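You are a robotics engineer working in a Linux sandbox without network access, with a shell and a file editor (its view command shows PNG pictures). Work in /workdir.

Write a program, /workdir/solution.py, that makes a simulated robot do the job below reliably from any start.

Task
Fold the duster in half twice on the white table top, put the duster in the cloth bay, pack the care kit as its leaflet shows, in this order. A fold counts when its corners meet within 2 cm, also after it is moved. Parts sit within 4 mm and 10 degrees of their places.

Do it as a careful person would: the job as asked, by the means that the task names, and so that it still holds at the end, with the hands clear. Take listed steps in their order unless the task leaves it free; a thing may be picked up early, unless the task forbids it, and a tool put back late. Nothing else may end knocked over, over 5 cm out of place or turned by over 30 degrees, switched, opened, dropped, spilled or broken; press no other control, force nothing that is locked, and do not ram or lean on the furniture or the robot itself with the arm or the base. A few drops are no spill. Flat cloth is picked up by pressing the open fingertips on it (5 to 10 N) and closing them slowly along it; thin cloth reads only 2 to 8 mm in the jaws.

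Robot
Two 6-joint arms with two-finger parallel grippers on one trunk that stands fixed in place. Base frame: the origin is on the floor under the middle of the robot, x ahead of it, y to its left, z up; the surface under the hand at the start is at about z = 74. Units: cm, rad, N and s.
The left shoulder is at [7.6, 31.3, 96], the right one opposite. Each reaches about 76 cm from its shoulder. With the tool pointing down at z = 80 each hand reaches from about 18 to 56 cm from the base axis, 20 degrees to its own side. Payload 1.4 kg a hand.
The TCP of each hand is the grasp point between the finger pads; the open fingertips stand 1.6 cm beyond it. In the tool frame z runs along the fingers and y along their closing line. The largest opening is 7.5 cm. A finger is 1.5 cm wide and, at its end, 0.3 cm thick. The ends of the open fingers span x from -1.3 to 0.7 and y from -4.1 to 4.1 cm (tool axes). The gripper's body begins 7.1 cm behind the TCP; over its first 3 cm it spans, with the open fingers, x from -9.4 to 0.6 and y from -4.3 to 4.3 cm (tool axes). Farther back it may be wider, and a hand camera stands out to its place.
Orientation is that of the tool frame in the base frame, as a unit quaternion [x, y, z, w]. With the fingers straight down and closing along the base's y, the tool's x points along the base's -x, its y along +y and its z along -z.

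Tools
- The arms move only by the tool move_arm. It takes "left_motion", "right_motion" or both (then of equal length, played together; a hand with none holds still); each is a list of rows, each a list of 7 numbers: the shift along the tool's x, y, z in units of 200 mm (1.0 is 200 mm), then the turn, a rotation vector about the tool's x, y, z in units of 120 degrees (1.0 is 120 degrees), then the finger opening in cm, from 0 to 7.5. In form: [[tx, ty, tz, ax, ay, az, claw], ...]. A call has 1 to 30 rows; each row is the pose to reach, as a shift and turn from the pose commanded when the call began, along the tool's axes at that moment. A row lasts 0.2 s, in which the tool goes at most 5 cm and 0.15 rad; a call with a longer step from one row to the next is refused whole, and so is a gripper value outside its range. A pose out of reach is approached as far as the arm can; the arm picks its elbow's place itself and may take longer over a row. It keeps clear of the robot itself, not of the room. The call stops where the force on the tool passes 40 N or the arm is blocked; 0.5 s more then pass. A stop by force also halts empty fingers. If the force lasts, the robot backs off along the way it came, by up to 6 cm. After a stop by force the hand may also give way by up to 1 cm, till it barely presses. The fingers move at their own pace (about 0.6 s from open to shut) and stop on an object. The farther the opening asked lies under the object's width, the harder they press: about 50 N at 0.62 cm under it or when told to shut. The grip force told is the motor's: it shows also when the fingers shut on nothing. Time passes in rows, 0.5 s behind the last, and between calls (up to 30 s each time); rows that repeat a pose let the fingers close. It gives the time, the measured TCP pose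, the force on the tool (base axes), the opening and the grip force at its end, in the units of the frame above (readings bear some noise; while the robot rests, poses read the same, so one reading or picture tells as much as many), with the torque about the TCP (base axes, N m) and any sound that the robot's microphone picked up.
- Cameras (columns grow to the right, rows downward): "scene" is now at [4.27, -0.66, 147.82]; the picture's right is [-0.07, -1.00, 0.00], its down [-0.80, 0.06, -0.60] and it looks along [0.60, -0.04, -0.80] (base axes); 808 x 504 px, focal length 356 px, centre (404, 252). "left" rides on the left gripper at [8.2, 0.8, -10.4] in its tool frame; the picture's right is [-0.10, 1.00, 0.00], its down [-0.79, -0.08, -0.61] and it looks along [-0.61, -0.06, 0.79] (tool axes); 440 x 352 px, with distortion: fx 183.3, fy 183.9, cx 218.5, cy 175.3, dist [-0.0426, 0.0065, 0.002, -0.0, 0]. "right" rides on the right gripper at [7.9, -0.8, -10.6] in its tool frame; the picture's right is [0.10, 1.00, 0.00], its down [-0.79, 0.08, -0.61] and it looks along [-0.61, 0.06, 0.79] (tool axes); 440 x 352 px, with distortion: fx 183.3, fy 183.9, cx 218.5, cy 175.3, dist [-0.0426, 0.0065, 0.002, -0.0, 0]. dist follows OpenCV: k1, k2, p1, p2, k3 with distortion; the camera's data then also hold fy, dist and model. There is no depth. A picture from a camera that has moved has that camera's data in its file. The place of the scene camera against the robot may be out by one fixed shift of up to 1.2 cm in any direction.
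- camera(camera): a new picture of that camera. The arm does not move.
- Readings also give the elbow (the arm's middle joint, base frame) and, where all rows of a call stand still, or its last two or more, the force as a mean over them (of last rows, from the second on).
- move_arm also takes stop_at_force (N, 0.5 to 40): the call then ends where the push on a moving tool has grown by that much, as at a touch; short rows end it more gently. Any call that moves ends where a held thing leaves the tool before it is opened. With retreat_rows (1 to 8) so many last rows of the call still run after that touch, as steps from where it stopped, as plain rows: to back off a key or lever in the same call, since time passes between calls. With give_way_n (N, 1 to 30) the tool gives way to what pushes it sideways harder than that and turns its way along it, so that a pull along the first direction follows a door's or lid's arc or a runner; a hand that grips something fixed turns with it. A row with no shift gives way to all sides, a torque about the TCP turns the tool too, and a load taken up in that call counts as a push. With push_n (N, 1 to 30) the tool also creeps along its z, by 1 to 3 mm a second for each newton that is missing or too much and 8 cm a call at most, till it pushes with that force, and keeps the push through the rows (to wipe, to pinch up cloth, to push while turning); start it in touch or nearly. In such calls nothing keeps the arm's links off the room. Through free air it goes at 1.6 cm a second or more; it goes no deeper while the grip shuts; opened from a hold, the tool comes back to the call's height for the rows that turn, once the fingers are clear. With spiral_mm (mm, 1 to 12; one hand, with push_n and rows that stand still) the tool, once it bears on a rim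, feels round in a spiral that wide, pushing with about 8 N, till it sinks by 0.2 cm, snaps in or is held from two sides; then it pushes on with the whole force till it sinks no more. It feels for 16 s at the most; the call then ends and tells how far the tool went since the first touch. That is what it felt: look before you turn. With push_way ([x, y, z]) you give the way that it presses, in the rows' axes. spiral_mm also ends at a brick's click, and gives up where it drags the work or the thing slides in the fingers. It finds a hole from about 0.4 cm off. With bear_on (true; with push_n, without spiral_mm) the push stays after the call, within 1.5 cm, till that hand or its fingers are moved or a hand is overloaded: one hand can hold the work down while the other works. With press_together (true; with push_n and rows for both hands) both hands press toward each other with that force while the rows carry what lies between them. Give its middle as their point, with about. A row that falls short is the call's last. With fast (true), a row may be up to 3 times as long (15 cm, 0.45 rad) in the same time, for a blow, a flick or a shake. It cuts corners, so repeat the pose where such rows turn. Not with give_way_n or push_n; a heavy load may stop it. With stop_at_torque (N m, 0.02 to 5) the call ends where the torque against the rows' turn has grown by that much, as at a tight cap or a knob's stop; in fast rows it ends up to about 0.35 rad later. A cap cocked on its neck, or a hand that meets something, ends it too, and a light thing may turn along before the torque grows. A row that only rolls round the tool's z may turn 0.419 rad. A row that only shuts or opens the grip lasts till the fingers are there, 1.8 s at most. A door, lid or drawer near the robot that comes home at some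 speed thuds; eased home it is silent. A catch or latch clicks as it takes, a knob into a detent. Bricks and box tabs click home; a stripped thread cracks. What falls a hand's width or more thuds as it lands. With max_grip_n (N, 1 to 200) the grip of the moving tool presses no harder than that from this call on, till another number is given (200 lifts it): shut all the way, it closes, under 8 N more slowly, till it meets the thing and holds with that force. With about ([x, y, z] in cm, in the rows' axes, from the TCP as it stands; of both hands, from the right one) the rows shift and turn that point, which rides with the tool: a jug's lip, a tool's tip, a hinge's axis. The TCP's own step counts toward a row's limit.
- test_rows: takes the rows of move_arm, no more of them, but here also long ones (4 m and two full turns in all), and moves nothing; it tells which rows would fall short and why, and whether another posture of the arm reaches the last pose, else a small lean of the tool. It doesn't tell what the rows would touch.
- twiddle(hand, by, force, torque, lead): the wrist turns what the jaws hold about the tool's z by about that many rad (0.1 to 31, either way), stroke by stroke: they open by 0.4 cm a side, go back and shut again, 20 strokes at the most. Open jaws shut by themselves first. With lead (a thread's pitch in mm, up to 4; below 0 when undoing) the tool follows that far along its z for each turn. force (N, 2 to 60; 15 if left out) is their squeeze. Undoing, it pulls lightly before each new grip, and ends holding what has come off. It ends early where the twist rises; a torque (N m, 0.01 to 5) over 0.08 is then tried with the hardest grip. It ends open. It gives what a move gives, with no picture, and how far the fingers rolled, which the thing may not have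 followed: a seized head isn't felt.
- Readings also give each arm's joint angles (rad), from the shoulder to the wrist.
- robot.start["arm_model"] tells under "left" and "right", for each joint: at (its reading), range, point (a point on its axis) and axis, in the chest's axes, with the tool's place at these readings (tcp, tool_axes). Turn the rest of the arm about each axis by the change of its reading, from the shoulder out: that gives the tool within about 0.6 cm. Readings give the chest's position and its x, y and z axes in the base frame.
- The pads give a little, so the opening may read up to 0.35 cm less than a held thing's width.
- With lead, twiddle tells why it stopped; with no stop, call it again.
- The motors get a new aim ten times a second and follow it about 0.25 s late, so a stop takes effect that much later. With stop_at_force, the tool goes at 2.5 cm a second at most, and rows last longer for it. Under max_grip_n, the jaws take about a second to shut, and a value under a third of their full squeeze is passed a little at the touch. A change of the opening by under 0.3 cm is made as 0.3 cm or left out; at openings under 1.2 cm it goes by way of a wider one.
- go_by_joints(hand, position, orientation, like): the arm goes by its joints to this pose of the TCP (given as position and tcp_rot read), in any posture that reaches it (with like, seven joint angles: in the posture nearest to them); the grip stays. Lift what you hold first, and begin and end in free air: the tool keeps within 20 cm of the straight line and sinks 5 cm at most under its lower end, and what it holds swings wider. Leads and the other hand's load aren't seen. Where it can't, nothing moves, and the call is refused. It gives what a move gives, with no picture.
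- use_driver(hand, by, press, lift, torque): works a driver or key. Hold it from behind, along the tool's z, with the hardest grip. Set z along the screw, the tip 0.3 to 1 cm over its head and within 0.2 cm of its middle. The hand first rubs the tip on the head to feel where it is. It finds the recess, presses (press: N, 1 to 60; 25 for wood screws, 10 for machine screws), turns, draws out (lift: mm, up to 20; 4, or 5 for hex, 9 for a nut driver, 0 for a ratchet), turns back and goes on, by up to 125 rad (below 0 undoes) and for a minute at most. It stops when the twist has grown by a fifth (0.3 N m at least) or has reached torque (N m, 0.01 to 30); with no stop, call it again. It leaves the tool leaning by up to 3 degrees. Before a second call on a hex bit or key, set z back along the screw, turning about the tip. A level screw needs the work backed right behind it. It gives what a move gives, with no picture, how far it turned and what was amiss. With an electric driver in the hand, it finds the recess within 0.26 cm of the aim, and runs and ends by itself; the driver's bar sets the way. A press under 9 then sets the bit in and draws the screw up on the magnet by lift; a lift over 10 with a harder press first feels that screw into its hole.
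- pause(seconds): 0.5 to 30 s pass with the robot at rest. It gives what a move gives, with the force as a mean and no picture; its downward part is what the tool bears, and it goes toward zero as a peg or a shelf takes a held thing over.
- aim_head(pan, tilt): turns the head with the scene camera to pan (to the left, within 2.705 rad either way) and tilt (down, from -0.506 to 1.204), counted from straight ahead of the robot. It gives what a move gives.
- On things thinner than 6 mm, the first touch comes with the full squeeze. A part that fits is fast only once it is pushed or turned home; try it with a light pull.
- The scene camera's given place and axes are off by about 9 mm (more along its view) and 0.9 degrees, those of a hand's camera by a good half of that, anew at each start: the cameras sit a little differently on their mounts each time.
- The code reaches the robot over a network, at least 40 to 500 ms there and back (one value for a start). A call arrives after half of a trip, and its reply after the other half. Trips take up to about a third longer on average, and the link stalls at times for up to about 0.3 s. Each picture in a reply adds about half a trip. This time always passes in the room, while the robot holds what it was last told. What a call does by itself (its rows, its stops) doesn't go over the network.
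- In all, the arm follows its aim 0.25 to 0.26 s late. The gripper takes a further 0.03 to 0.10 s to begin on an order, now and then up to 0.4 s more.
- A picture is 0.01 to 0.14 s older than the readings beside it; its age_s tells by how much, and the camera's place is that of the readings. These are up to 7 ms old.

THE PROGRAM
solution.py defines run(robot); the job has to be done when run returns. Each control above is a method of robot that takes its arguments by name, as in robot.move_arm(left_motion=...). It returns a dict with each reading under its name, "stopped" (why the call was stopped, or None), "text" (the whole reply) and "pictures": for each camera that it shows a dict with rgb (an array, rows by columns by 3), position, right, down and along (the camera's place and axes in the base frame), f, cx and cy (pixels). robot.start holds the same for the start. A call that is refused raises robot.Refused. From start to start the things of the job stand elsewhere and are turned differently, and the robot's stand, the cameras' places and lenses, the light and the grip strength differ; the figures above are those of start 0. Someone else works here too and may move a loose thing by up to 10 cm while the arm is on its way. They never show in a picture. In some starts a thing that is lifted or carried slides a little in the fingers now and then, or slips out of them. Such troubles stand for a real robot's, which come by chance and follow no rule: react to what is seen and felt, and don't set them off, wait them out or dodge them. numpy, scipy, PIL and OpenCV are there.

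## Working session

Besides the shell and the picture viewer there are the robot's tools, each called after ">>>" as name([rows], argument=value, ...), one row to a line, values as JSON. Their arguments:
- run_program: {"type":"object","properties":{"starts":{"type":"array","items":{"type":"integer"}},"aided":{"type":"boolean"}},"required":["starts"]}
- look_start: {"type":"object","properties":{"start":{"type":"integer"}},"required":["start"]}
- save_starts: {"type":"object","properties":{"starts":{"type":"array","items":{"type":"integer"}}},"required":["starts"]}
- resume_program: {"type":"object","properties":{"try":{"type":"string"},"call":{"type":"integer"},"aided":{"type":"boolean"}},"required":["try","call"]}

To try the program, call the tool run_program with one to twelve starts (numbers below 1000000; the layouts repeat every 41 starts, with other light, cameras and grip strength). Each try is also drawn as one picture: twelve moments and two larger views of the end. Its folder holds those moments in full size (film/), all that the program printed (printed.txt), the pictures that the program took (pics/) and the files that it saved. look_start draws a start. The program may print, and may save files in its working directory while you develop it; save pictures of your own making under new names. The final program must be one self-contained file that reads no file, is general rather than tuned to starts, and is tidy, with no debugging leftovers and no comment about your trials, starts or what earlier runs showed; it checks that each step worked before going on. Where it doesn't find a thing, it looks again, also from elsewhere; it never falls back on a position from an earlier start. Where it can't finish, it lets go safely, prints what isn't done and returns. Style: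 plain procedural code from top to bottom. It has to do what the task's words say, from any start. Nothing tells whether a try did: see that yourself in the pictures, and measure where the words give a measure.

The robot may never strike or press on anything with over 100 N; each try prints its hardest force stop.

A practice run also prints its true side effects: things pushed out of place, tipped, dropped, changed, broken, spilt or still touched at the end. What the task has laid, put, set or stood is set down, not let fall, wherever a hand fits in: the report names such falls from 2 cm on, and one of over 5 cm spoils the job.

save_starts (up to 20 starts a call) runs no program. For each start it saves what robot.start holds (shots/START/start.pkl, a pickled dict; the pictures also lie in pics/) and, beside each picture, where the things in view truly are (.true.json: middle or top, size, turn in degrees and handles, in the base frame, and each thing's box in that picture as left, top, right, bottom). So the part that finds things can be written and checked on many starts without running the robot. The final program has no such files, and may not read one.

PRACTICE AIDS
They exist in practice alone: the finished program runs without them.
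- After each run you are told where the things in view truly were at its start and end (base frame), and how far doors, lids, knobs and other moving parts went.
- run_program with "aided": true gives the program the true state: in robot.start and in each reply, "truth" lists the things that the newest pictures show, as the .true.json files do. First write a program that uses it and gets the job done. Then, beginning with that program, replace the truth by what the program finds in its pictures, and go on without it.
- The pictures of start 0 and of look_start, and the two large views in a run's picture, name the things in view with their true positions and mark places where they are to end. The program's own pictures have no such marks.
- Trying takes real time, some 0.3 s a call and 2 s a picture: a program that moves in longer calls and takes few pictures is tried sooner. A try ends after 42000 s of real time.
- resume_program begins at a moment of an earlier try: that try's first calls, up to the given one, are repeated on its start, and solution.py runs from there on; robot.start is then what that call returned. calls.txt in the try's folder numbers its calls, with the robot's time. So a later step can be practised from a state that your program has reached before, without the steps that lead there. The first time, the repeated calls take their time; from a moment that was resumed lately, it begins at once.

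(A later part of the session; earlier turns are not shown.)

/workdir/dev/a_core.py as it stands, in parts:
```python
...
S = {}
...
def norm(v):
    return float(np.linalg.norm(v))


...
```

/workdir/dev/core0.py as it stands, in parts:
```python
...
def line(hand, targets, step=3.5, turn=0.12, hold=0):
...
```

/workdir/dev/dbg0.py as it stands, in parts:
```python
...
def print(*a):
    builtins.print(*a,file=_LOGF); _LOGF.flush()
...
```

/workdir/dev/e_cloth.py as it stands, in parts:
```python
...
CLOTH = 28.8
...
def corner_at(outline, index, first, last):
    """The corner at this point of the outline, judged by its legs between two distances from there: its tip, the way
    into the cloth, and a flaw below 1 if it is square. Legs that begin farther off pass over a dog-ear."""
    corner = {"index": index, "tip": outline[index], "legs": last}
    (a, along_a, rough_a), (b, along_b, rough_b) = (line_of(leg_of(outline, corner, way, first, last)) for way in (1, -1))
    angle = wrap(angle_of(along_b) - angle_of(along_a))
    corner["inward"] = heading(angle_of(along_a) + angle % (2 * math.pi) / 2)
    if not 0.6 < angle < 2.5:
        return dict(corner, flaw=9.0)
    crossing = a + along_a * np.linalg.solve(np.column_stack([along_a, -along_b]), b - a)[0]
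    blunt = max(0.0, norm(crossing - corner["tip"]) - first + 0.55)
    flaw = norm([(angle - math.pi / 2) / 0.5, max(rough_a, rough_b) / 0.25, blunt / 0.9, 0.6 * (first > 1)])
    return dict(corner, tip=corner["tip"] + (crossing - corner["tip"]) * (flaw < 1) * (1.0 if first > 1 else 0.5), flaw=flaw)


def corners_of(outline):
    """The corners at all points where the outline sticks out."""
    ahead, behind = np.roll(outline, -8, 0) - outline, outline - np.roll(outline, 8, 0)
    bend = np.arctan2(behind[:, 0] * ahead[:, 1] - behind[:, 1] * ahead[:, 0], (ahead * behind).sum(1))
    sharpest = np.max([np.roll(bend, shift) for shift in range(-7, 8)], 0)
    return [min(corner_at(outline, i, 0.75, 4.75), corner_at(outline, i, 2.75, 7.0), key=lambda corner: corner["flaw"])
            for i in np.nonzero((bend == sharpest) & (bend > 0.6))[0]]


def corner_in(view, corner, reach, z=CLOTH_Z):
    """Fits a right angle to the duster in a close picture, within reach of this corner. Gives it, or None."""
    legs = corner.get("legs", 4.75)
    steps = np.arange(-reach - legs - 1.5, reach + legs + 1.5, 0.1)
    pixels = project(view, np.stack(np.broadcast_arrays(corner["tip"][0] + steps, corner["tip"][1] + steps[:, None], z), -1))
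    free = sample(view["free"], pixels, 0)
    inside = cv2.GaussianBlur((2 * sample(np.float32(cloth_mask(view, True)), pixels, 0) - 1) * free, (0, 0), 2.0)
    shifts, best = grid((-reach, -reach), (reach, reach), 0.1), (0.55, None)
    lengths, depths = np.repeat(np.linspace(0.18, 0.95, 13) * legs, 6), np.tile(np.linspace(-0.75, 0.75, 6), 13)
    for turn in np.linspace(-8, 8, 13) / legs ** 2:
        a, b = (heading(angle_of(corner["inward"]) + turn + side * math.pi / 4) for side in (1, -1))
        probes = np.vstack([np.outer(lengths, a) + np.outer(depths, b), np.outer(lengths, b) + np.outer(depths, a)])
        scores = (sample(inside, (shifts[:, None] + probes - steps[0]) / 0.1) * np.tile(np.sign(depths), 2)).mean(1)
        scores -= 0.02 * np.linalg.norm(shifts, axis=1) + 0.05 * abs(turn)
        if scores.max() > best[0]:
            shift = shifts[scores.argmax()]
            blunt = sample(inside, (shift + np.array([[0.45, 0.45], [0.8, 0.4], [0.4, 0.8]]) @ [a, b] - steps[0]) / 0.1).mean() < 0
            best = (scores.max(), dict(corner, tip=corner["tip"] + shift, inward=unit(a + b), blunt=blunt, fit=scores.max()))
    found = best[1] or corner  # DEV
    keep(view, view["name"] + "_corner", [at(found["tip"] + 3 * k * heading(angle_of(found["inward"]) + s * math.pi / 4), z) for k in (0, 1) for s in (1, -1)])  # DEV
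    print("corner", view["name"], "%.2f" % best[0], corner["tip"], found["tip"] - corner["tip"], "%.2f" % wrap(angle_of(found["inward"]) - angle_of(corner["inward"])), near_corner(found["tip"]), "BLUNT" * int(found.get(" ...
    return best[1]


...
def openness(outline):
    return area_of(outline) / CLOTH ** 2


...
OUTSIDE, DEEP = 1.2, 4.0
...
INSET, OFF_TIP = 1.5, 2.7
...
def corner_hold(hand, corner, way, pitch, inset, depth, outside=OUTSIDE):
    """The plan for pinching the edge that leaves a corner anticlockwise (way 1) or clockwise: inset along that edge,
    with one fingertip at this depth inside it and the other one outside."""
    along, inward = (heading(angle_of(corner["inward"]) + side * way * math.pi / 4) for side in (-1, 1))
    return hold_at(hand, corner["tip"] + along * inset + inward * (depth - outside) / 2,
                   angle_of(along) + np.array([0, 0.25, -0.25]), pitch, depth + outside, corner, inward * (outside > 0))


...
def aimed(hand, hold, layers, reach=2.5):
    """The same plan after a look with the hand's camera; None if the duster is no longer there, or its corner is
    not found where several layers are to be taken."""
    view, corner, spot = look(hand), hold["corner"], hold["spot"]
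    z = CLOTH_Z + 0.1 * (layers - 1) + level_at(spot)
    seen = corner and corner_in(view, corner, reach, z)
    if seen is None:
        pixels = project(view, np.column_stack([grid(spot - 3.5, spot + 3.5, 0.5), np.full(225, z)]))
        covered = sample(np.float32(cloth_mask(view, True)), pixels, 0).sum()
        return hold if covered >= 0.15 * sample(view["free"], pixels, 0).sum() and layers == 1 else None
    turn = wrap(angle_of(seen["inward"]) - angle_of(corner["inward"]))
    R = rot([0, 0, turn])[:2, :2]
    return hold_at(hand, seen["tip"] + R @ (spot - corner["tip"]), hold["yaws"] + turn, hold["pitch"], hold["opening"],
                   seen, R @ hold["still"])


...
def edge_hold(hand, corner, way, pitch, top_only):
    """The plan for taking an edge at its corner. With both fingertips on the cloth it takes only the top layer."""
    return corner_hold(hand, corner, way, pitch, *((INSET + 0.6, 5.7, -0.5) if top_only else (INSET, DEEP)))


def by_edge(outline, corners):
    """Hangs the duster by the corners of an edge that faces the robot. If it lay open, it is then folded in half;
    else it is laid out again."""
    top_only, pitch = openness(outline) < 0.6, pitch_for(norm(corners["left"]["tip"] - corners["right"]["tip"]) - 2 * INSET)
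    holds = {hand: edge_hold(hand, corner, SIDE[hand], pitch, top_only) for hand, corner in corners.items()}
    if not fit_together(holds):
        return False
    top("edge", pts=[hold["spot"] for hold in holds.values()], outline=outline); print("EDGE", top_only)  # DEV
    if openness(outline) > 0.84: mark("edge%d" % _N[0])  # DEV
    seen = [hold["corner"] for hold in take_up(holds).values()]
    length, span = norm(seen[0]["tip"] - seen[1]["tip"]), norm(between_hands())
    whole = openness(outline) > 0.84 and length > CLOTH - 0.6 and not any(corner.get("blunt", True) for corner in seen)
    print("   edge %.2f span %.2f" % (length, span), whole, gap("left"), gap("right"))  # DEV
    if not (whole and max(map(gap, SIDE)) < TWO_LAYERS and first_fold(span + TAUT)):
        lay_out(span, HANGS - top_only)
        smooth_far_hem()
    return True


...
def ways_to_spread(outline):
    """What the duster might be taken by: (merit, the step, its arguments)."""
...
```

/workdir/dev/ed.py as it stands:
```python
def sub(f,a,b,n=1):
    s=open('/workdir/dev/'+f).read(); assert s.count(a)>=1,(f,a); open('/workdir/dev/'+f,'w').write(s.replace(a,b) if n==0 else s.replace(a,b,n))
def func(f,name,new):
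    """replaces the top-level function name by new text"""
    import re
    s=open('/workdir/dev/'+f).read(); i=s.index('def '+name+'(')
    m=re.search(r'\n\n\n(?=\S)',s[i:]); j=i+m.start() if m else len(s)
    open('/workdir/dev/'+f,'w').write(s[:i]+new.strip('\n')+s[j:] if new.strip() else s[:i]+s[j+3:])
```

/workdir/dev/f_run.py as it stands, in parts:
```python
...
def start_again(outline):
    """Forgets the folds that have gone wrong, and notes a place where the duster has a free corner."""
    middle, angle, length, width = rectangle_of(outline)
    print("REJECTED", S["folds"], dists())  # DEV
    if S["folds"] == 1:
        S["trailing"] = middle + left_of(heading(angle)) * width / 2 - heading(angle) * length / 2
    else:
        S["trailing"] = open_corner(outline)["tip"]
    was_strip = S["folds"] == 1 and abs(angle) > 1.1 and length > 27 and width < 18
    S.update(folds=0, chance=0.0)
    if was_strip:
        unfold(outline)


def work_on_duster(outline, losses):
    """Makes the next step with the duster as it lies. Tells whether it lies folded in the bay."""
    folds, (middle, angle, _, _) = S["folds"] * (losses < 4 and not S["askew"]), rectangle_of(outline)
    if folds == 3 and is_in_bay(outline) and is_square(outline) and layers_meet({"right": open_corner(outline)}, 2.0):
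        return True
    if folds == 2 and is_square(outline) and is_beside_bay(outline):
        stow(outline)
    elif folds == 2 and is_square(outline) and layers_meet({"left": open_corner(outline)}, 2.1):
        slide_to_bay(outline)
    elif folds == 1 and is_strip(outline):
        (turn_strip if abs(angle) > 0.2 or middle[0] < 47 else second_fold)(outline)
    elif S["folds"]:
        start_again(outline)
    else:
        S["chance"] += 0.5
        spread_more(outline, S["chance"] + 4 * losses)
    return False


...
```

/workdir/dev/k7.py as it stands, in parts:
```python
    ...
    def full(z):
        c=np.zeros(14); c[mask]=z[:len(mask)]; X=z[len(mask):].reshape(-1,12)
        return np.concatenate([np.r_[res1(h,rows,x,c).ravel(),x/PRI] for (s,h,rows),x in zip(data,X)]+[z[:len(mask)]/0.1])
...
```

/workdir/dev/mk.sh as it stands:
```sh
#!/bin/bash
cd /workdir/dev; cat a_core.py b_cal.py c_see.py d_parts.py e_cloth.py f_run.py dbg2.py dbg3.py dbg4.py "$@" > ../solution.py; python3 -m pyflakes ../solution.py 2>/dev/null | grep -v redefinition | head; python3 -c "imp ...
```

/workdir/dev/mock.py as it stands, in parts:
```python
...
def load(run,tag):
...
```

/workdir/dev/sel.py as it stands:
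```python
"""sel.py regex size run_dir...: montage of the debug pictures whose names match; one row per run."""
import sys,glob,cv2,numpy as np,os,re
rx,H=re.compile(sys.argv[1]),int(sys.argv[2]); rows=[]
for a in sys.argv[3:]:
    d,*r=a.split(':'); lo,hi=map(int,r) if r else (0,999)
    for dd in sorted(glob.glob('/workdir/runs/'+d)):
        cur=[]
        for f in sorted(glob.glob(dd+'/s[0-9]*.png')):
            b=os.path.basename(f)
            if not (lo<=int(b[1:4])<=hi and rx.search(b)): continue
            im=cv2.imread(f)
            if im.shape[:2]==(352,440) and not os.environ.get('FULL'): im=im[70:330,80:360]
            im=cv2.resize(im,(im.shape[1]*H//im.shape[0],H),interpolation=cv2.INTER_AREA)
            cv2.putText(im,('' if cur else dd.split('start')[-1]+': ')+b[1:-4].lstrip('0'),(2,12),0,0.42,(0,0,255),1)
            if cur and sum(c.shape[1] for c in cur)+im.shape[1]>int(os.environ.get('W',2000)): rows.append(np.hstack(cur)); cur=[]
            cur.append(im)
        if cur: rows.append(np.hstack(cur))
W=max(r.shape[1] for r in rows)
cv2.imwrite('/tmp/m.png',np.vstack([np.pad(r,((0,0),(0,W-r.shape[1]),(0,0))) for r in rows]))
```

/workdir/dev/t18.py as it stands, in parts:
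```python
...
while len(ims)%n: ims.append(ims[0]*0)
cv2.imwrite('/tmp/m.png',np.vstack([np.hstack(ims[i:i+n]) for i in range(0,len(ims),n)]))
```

```bash
cd /workdir/dev && cat > t22.py <<'EOF'
import os,sys,pickle,glob,builtins
for f in('a_core','b_cal','c_see','d_parts','e_cloth','f_run'): exec(open(f+'.py').read())
np.set_printoptions(suppress=True,precision=1,linewidth=200)
ims=[]
for f in sorted(glob.glob('/workdir/runs/16[45]*/o*.pkl')):
    o,t,g=pickle.load(open(f,'rb'))
    if openness(o)<0.76 or not t: continue
    S['trailing']=np.array([25,0]); W=sorted(ways_to_spread(o),key=lambda w:-w[0])
    C=np.array(t[0]); C[:,:2]+=g; m=o.mean(0); k=5
    im=np.full((200,200,3),255,np.uint8); px=lambda q:(int(100-(q[1]-m[1])*k),int(100-(q[0]-m[0])*k))
    cv2.fillPoly(im,[np.array([px(q) for q in o])],(120,190,250))
    for q in C: cv2.circle(im,px(q),3,(255,0,0) if q[2]<74.2 else (0,0,0),-1); cv2.putText(im,'%.1f'%(q[2]-74),px(m+0.7*(q[:2]-m)+[0,2]),0,0.35,(0,0,0))
    for c in corners_of(o): cv2.line(im,px(c['tip']),px(c['tip']-2.5*c['inward']),(0,160,0) if c['flaw']<1.1 else (0,0,255),2)
    cv2.putText(im,'%s %s %d %s'%(f.split('/')[-2].replace('_start','.'),f[-7:-4],100*openness(o),W[0][1].__name__[3:]),(2,10),0,0.4,(0,0,0) if W[0][1] is by_edge else (0,0,255))
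    ims.append(im)
ims+=[ims[0]*0]*(-len(ims)%9)
cv2.imwrite('/tmp/m.png',np.vstack([np.hstack(ims[i:i+9]) for i in range(0,len(ims),9)])); print(len(ims))
EOF
python3 t22.py
```

```text
63
```

View /tmp/m.png

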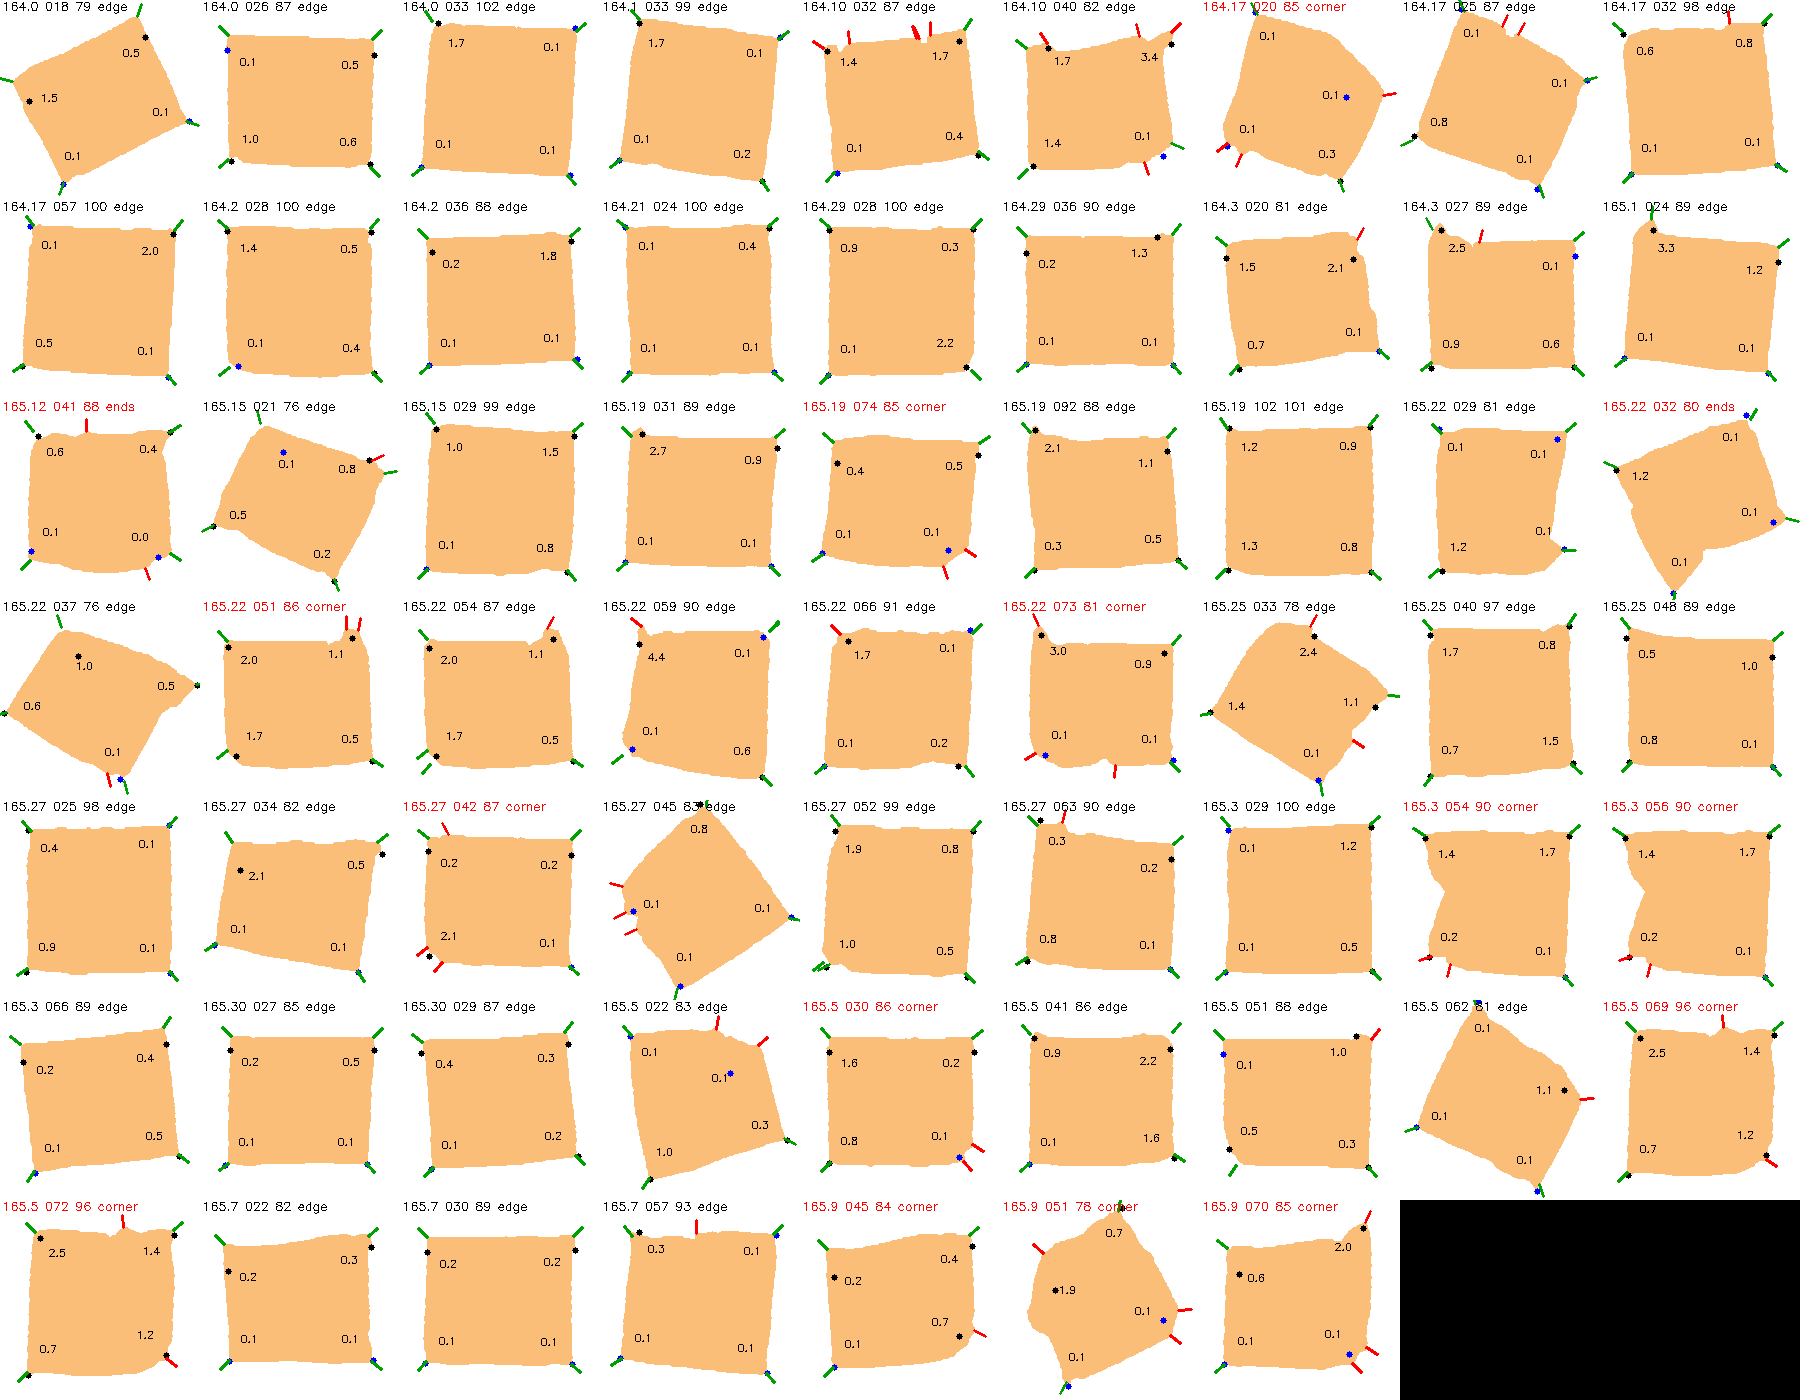

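```bash
cd /workdir/dev && for r in 165_start1:71 165_start30:80 165_start15:76 165_start7:89; do d=${r%%:*}; n=${r##*:}; echo == $r; awk "/top $n loop/{f=1} f{print} /Not done/{if(f)exit}" ../runs/$d/log.txt | grep -E "pinch|TRAIL|ENDS|TURN|taut" | sed 's/down.*gap/gap/' | cut -c1-120; done;  W=1900 python3 sel.py 'T(edge|turn|ends|trail|tail)' 150 '165_start1:70:200' '165_start30:79:200' '165_start15:75:200' '165_start7:88:200' '165_start3:112:200' '165_start25:94:200' '165_start27:109:200'
```

```text
== 165_start1:71
 614.3 TRAIL
 644.4    pinch left [50.32  1.37] open 4.6 gap 0.23 (3, [1.7, 2.0, -1.0])
 665.5 TRAIL
 697.2    pinch right [43.03  5.98] open 4.6 gap 0.2 (2, [-5.5, 0.7, -0.7])
 718.0 TRAIL
 744.4    pinch right [28.84 -8.19] open 4.6 gap 0.2 (1, [0.3, 6.6, -2.9])
 776.0    pinch left [33.82 -0.65] open 5.2 gap 0.2 (2, [-0.8, 3.0, 0.5])
 784.4 taut at 24.8 0.2 0.2
 802.0 TRAIL
 832.4    pinch left [55.4   6.48] open 4.6 gap 0.25 (2, [-0.8, 4.0, -0.8])
 870.6    pinch right [39.06 -8.31] open 5.2 gap 0.28 (0, [0.1, -2.0, 1.4])
 878.9 taut at 28.8 0.25 0.28
 896.4 TRAIL
 916.1    pinch right [49.31 -6.79] open 4.6 gap 0.0 (1, [-2.5, -1.7, -1.4])
 933.4    pinch right [49.31 -6.79] open 5.4 gap 0.3 (1, [-1.2, -2.3, 1.9])
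 964.9    pinch left [31.51 -3.6 ] open 5.2 gap 0.23 (2, [-2.0, 2.0, -0.5])
 971.8 taut at 20.5 0.23 0.3
 999.5 TRAIL
1026.6    pinch right [ 38.94 -10.08] open 4.6 gap 0.2 (0, [-4.7, -0.9, 1.3])
1066.0    pinch left [38.72  6.7 ] open 5.2 gap 0.25 (2, [4.1, 1.0, -0.5])
1074.5 taut at 31.4 0.25 0.2
== 165_start30:80
 706.7 TRAIL
 722.0    pinch right [ 45.87 -44.79] open 4.6 gap 0.22 (1, [1.7, 0.7, -0.9])
 762.9    pinch left [31.46 -4.61] open 5.2 gap 0.22 (2, [-4.3, -1.6, -0.9])
 768.1 taut at 16.1 0.22 0.22
 785.7 ENDS
 817.0    pinch left [50.57  8.56] open 5.2 gap 0.22 (2, [-0.6, 1.9, 1.5])
 817.0    pinch right [ 54.28 -11.8 ] open 5.2 gap 0.18 (3, [-0.3, -2.2, 1.3])
 823.4 taut at 23.1 0.22 0.18
 850.8 TRAIL
 877.8    pinch right [51.69 -9.96] open 4.6 gap 0.25 (3, [-3.0, -3.0, 1.2])
 907.5    pinch left [32.91  1.96] open 5.2 gap 0.18 (1, [-0.5, 1.7, 1.8])
 916.5 taut at 29.9 0.18 0.25
 953.9 ENDS
 987.3    pinch left [55.29 10.49] open 5.2 gap 0.22 (1, [-0.3, 2.7, 0.3])
 987.3    pinch right [ 52.24 -14.79] open 5.2 gap 0.22 (3, [-1.3, -3.0, -0.5])
 994.9 taut at 30.8 0.22 0.22
1012.4 TURN right -1
1036.5    pinch right [46.64 -6.98] open 5.2 gap 0.22 (0, [-1.1, -1.3, -0.1])
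1036.5    pinch left [56.83  7.61] open 5.2 gap 0.22 (1, [-1.5, 5.3, -0.4])
1055.6 TURN right -1
1083.7    pinch right [46.27 -6.03] open 5.2 gap 0.22 (3, [0.9, -0.6, 0.1])
1083.7    pinch left [35.95  8.48] open 5.2 gap 0.22 (0, [-6.5, 2.5, -1.5])
== 165_start15:76
 609.2 TRAIL
 629.6    pinch left [41.19  2.89] open 4.6 gap 0.21 (3, [-0.2, -0.1, 0.8])
 664.7    pinch right [26.95 -2.46] open 5.2 gap 0.24 (0, [-2.2, -1.9, -0.4])
 670.6 taut at 23.3 0.21 0.24
 687.5 ENDS
 716.9    pinch left [55.   10.21] open 5.2 gap 0.22 (3, [0.7, -1.0, 0.5])
 716.9    pinch right [ 55.94 -12.01] open 5.2 gap 0.2 (0, [0.2, -0.7, 2.8])
 723.6 taut at 26.7 0.22 0.2
 755.6 TRAIL
 773.6    pinch left [49.67  6.32] open 4.6 gap 0.27 (3, [6.2, 3.5, -1.0])
 806.2    pinch right [41.58 -4.68] open 5.2 gap 0.21 (1, [-0.2, 1.3, -0.3])
 812.7 taut at 24.4 0.25 0.21
 829.4 ENDS
 860.5    pinch left [50.34  9.02] open 5.2 gap 0.28 (3, [-0.7, 0.8, 0.2])
 860.5    pinch right [45.55 -7.54] open 5.2 gap 0.22 (0, [-7.7, 1.3, -1.5])
 868.7 taut at 25.9 0.27 0.21
 889.9 TURN right -1
 912.4    pinch right [45.39 -9.45] open 5.2 gap 0.2 (1, [-2.1, -1.3, -1.3])
 912.4    pinch left [52.88  9.57] open 5.2 gap 0.27 (3, [0.2, -0.0, -0.8])
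 930.7 TURN right 1
 954.9    pinch right [38.96  1.33] open 5.2 gap 0.28 (0, [-3.2, 1.4, -2.2])
 954.9    pinch left [52.38 12.73] open 5.2 gap 0.27 (3, [2.8, 5.4, -1.9])
 973.7 TURN left 1
1003.2    pinch left [40.97 -3.09] open 5.2 gap 0.2 (1, [-2.7, 1.1, -0.1])
1003.2    pinch right [ 47.65 -14.25] open 5.2 gap 0.27 (0, [-5.0, 2.0, -0.9])
== 165_start7:89
 742.6 TRAIL
 762.5    pinch left [33.03  4.25] open 4.6 gap 0.17 (2, [-2.9, 1.3, 3.0])
 791.8    pinch right [ 38.84 -15.61] open 5.2 gap 0.2 (0, [0.1, -2.7, 1.7])
 798.9 taut at 38.9 0.17 0.2
 815.6 ENDS
 847.7    pinch left [50.1  15.56] open 5.2 gap 0.2 (2, [1.2, 2.1, 1.4])
 847.7    pinch right [37.41  0.15] open 5.2 gap 0.26 (3, [-0.5, -0.4, 1.7])
 854.2 taut at 18.7 0.17 0.26
 871.0 TRAIL
 891.3    pinch right [ 35.22 -12.96] open 4.6 gap 0.26 (0, [-4.0, -1.2, 0.0])
 921.4    pinch left [33.15  9.68] open 5.2 gap 0.36 (2, [-2.5, 2.5, 0.7])
 928.5 taut at 36.6 0.36 0.23
 944.9 TURN right -1
 964.7    pinch right [38.14 -1.92] open 5.2 gap 0.2 (1, [0.2, 1.2, -1.8])
 964.7    pinch left [49.74 15.27] open 5.2 gap 0.0 (2, [-5.4, 4.4, -0.5])
 980.7 ENDS
1006.3    pinch left [44.65 16.74] open 5.2 gap 0.33 (2, [-1.7, 3.0, 0.4])
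1006.3    pinch right [36.95 -3.09] open 5.2 gap 0.2 (1, [0.7, 1.6, -2.1])
1011.7 taut at 21.5 0.33 0.2
1043.2 TRAIL
1070.2    pinch right [ 41.23 -16.99] open 4.6 gap 0.26 (0, [-3.2, -3.4, 0.8])
1105.3    pinch left [39.65  8.51] open 5.2 gap 0.23 (2, [0.4, 2.7, 0.8])
1113.2 taut at 37.4 0.23 0.26
```

View /tmp/m.png

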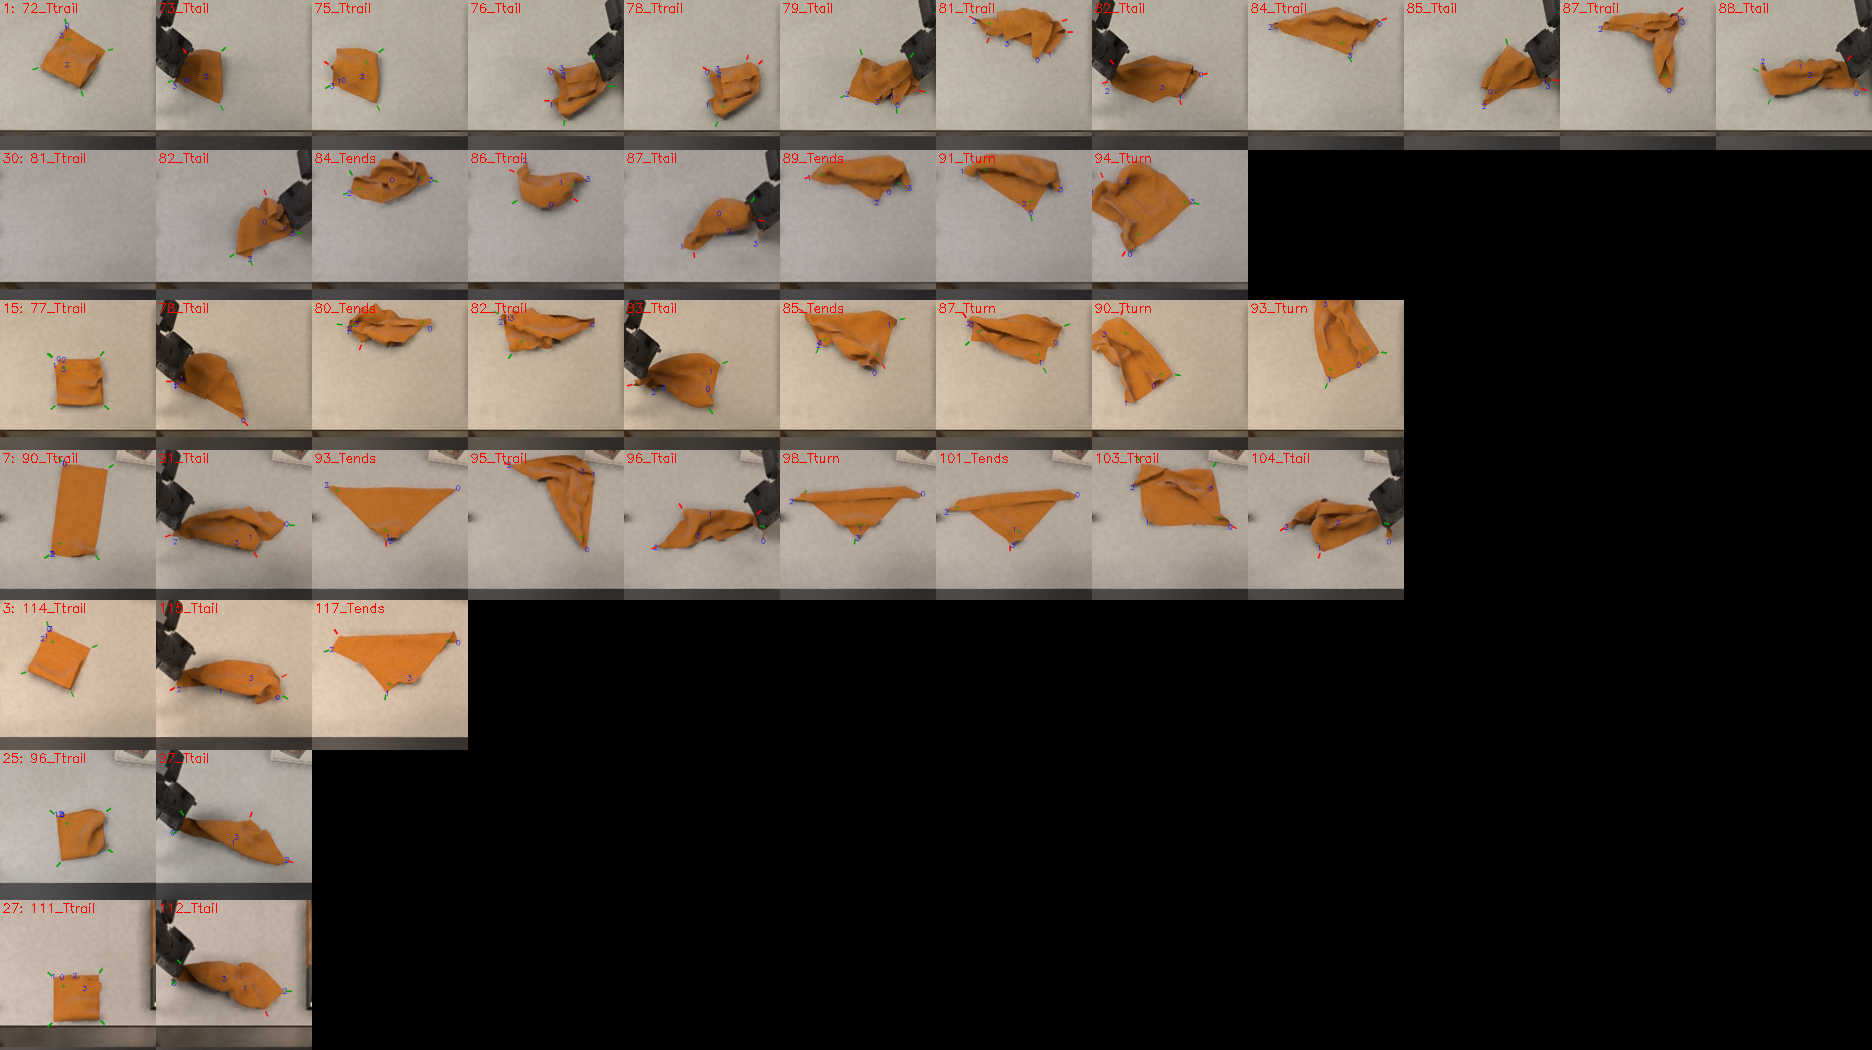

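```bash
cd /workdir/dev && cat > /tmp/e.py <<'EOF'
from ed import *
sub('e_cloth.py','''    return dict(corner, tip=corner["tip"] + (crossing - corner["tip"]) * (flaw < 1) * (1.0 if first > 1 else 0.5), flaw=flaw)''',
'''    tip = corner["tip"] + (crossing - corner["tip"]) * (flaw < 1) * (1.0 if first > 1 else 0.5)
    return dict(corner, tip=tip, flaw=flaw, ear=math.sqrt(2) * np.linalg.norm(outline - tip, axis=1).min())''')
sub('e_cloth.py','''    return [min(corner_at(outline, i, 0.75, 4.75), corner_at(outline, i, 2.75, 7.0), key=lambda corner: corner["flaw"])
''','''    legs = [(0.75, 4.75), (2.75, 7.0)] + [(5.5, 11.0)] * (openness(outline) > 0.76)
    return [min((corner_at(outline, i, *leg) for leg in legs), key=lambda corner: corner["flaw"])
''')
sub('e_cloth.py','''    """The plan for taking an edge at its corner. With both fingertips on the cloth it takes only the top layer."""
    return corner_hold(hand, corner, way, pitch, *((INSET + 0.6, 5.7, -0.5) if top_only else (INSET, DEEP)))''',
'''    """The plan for taking an edge at its corner, or beside a dog-ear. With both fingertips on the cloth it takes only
    the top layer."""
    inset = corner["ear"] + 1 if corner.get("ear", 0) > 2.4 else INSET
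    return corner_hold(hand, corner, way, pitch, *((inset + 0.6, 5.7, -0.5) if top_only else (inset, DEEP)))''')
sub('e_cloth.py','np.array([[0.45, 0.45], [0.8, 0.4], [0.4, 0.8]])','np.array([[1.1, 1.1], [1.7, 0.5], [0.5, 1.7]])')
sub('e_cloth.py','''    whole = openness(outline) > 0.84 and length > CLOTH - 0.6 and not any(corner.get("blunt", True) for corner in seen)''',
'''    whole = openness(outline) > 0.72 and length > CLOTH - 0.6 and span > 25 and not any(corner.get("blunt", True) for corner in seen)''')
sub('e_cloth.py','if openness(outline) > 0.84: mark','if openness(outline) > 0.72: mark')
sub('e_cloth.py','''                   seen, R @ hold["still"])''','''                   seen, R @ hold["still"]) or (hold if layers == 1 else None)''')
sub('f_run.py','S["chance"] += 0.5','S["chance"] = min(S["chance"] + 0.5, 5.0)')
EOF
PYTHONPATH=. python3 /tmp/e.py; python3 t22.py
```

```text
63
```

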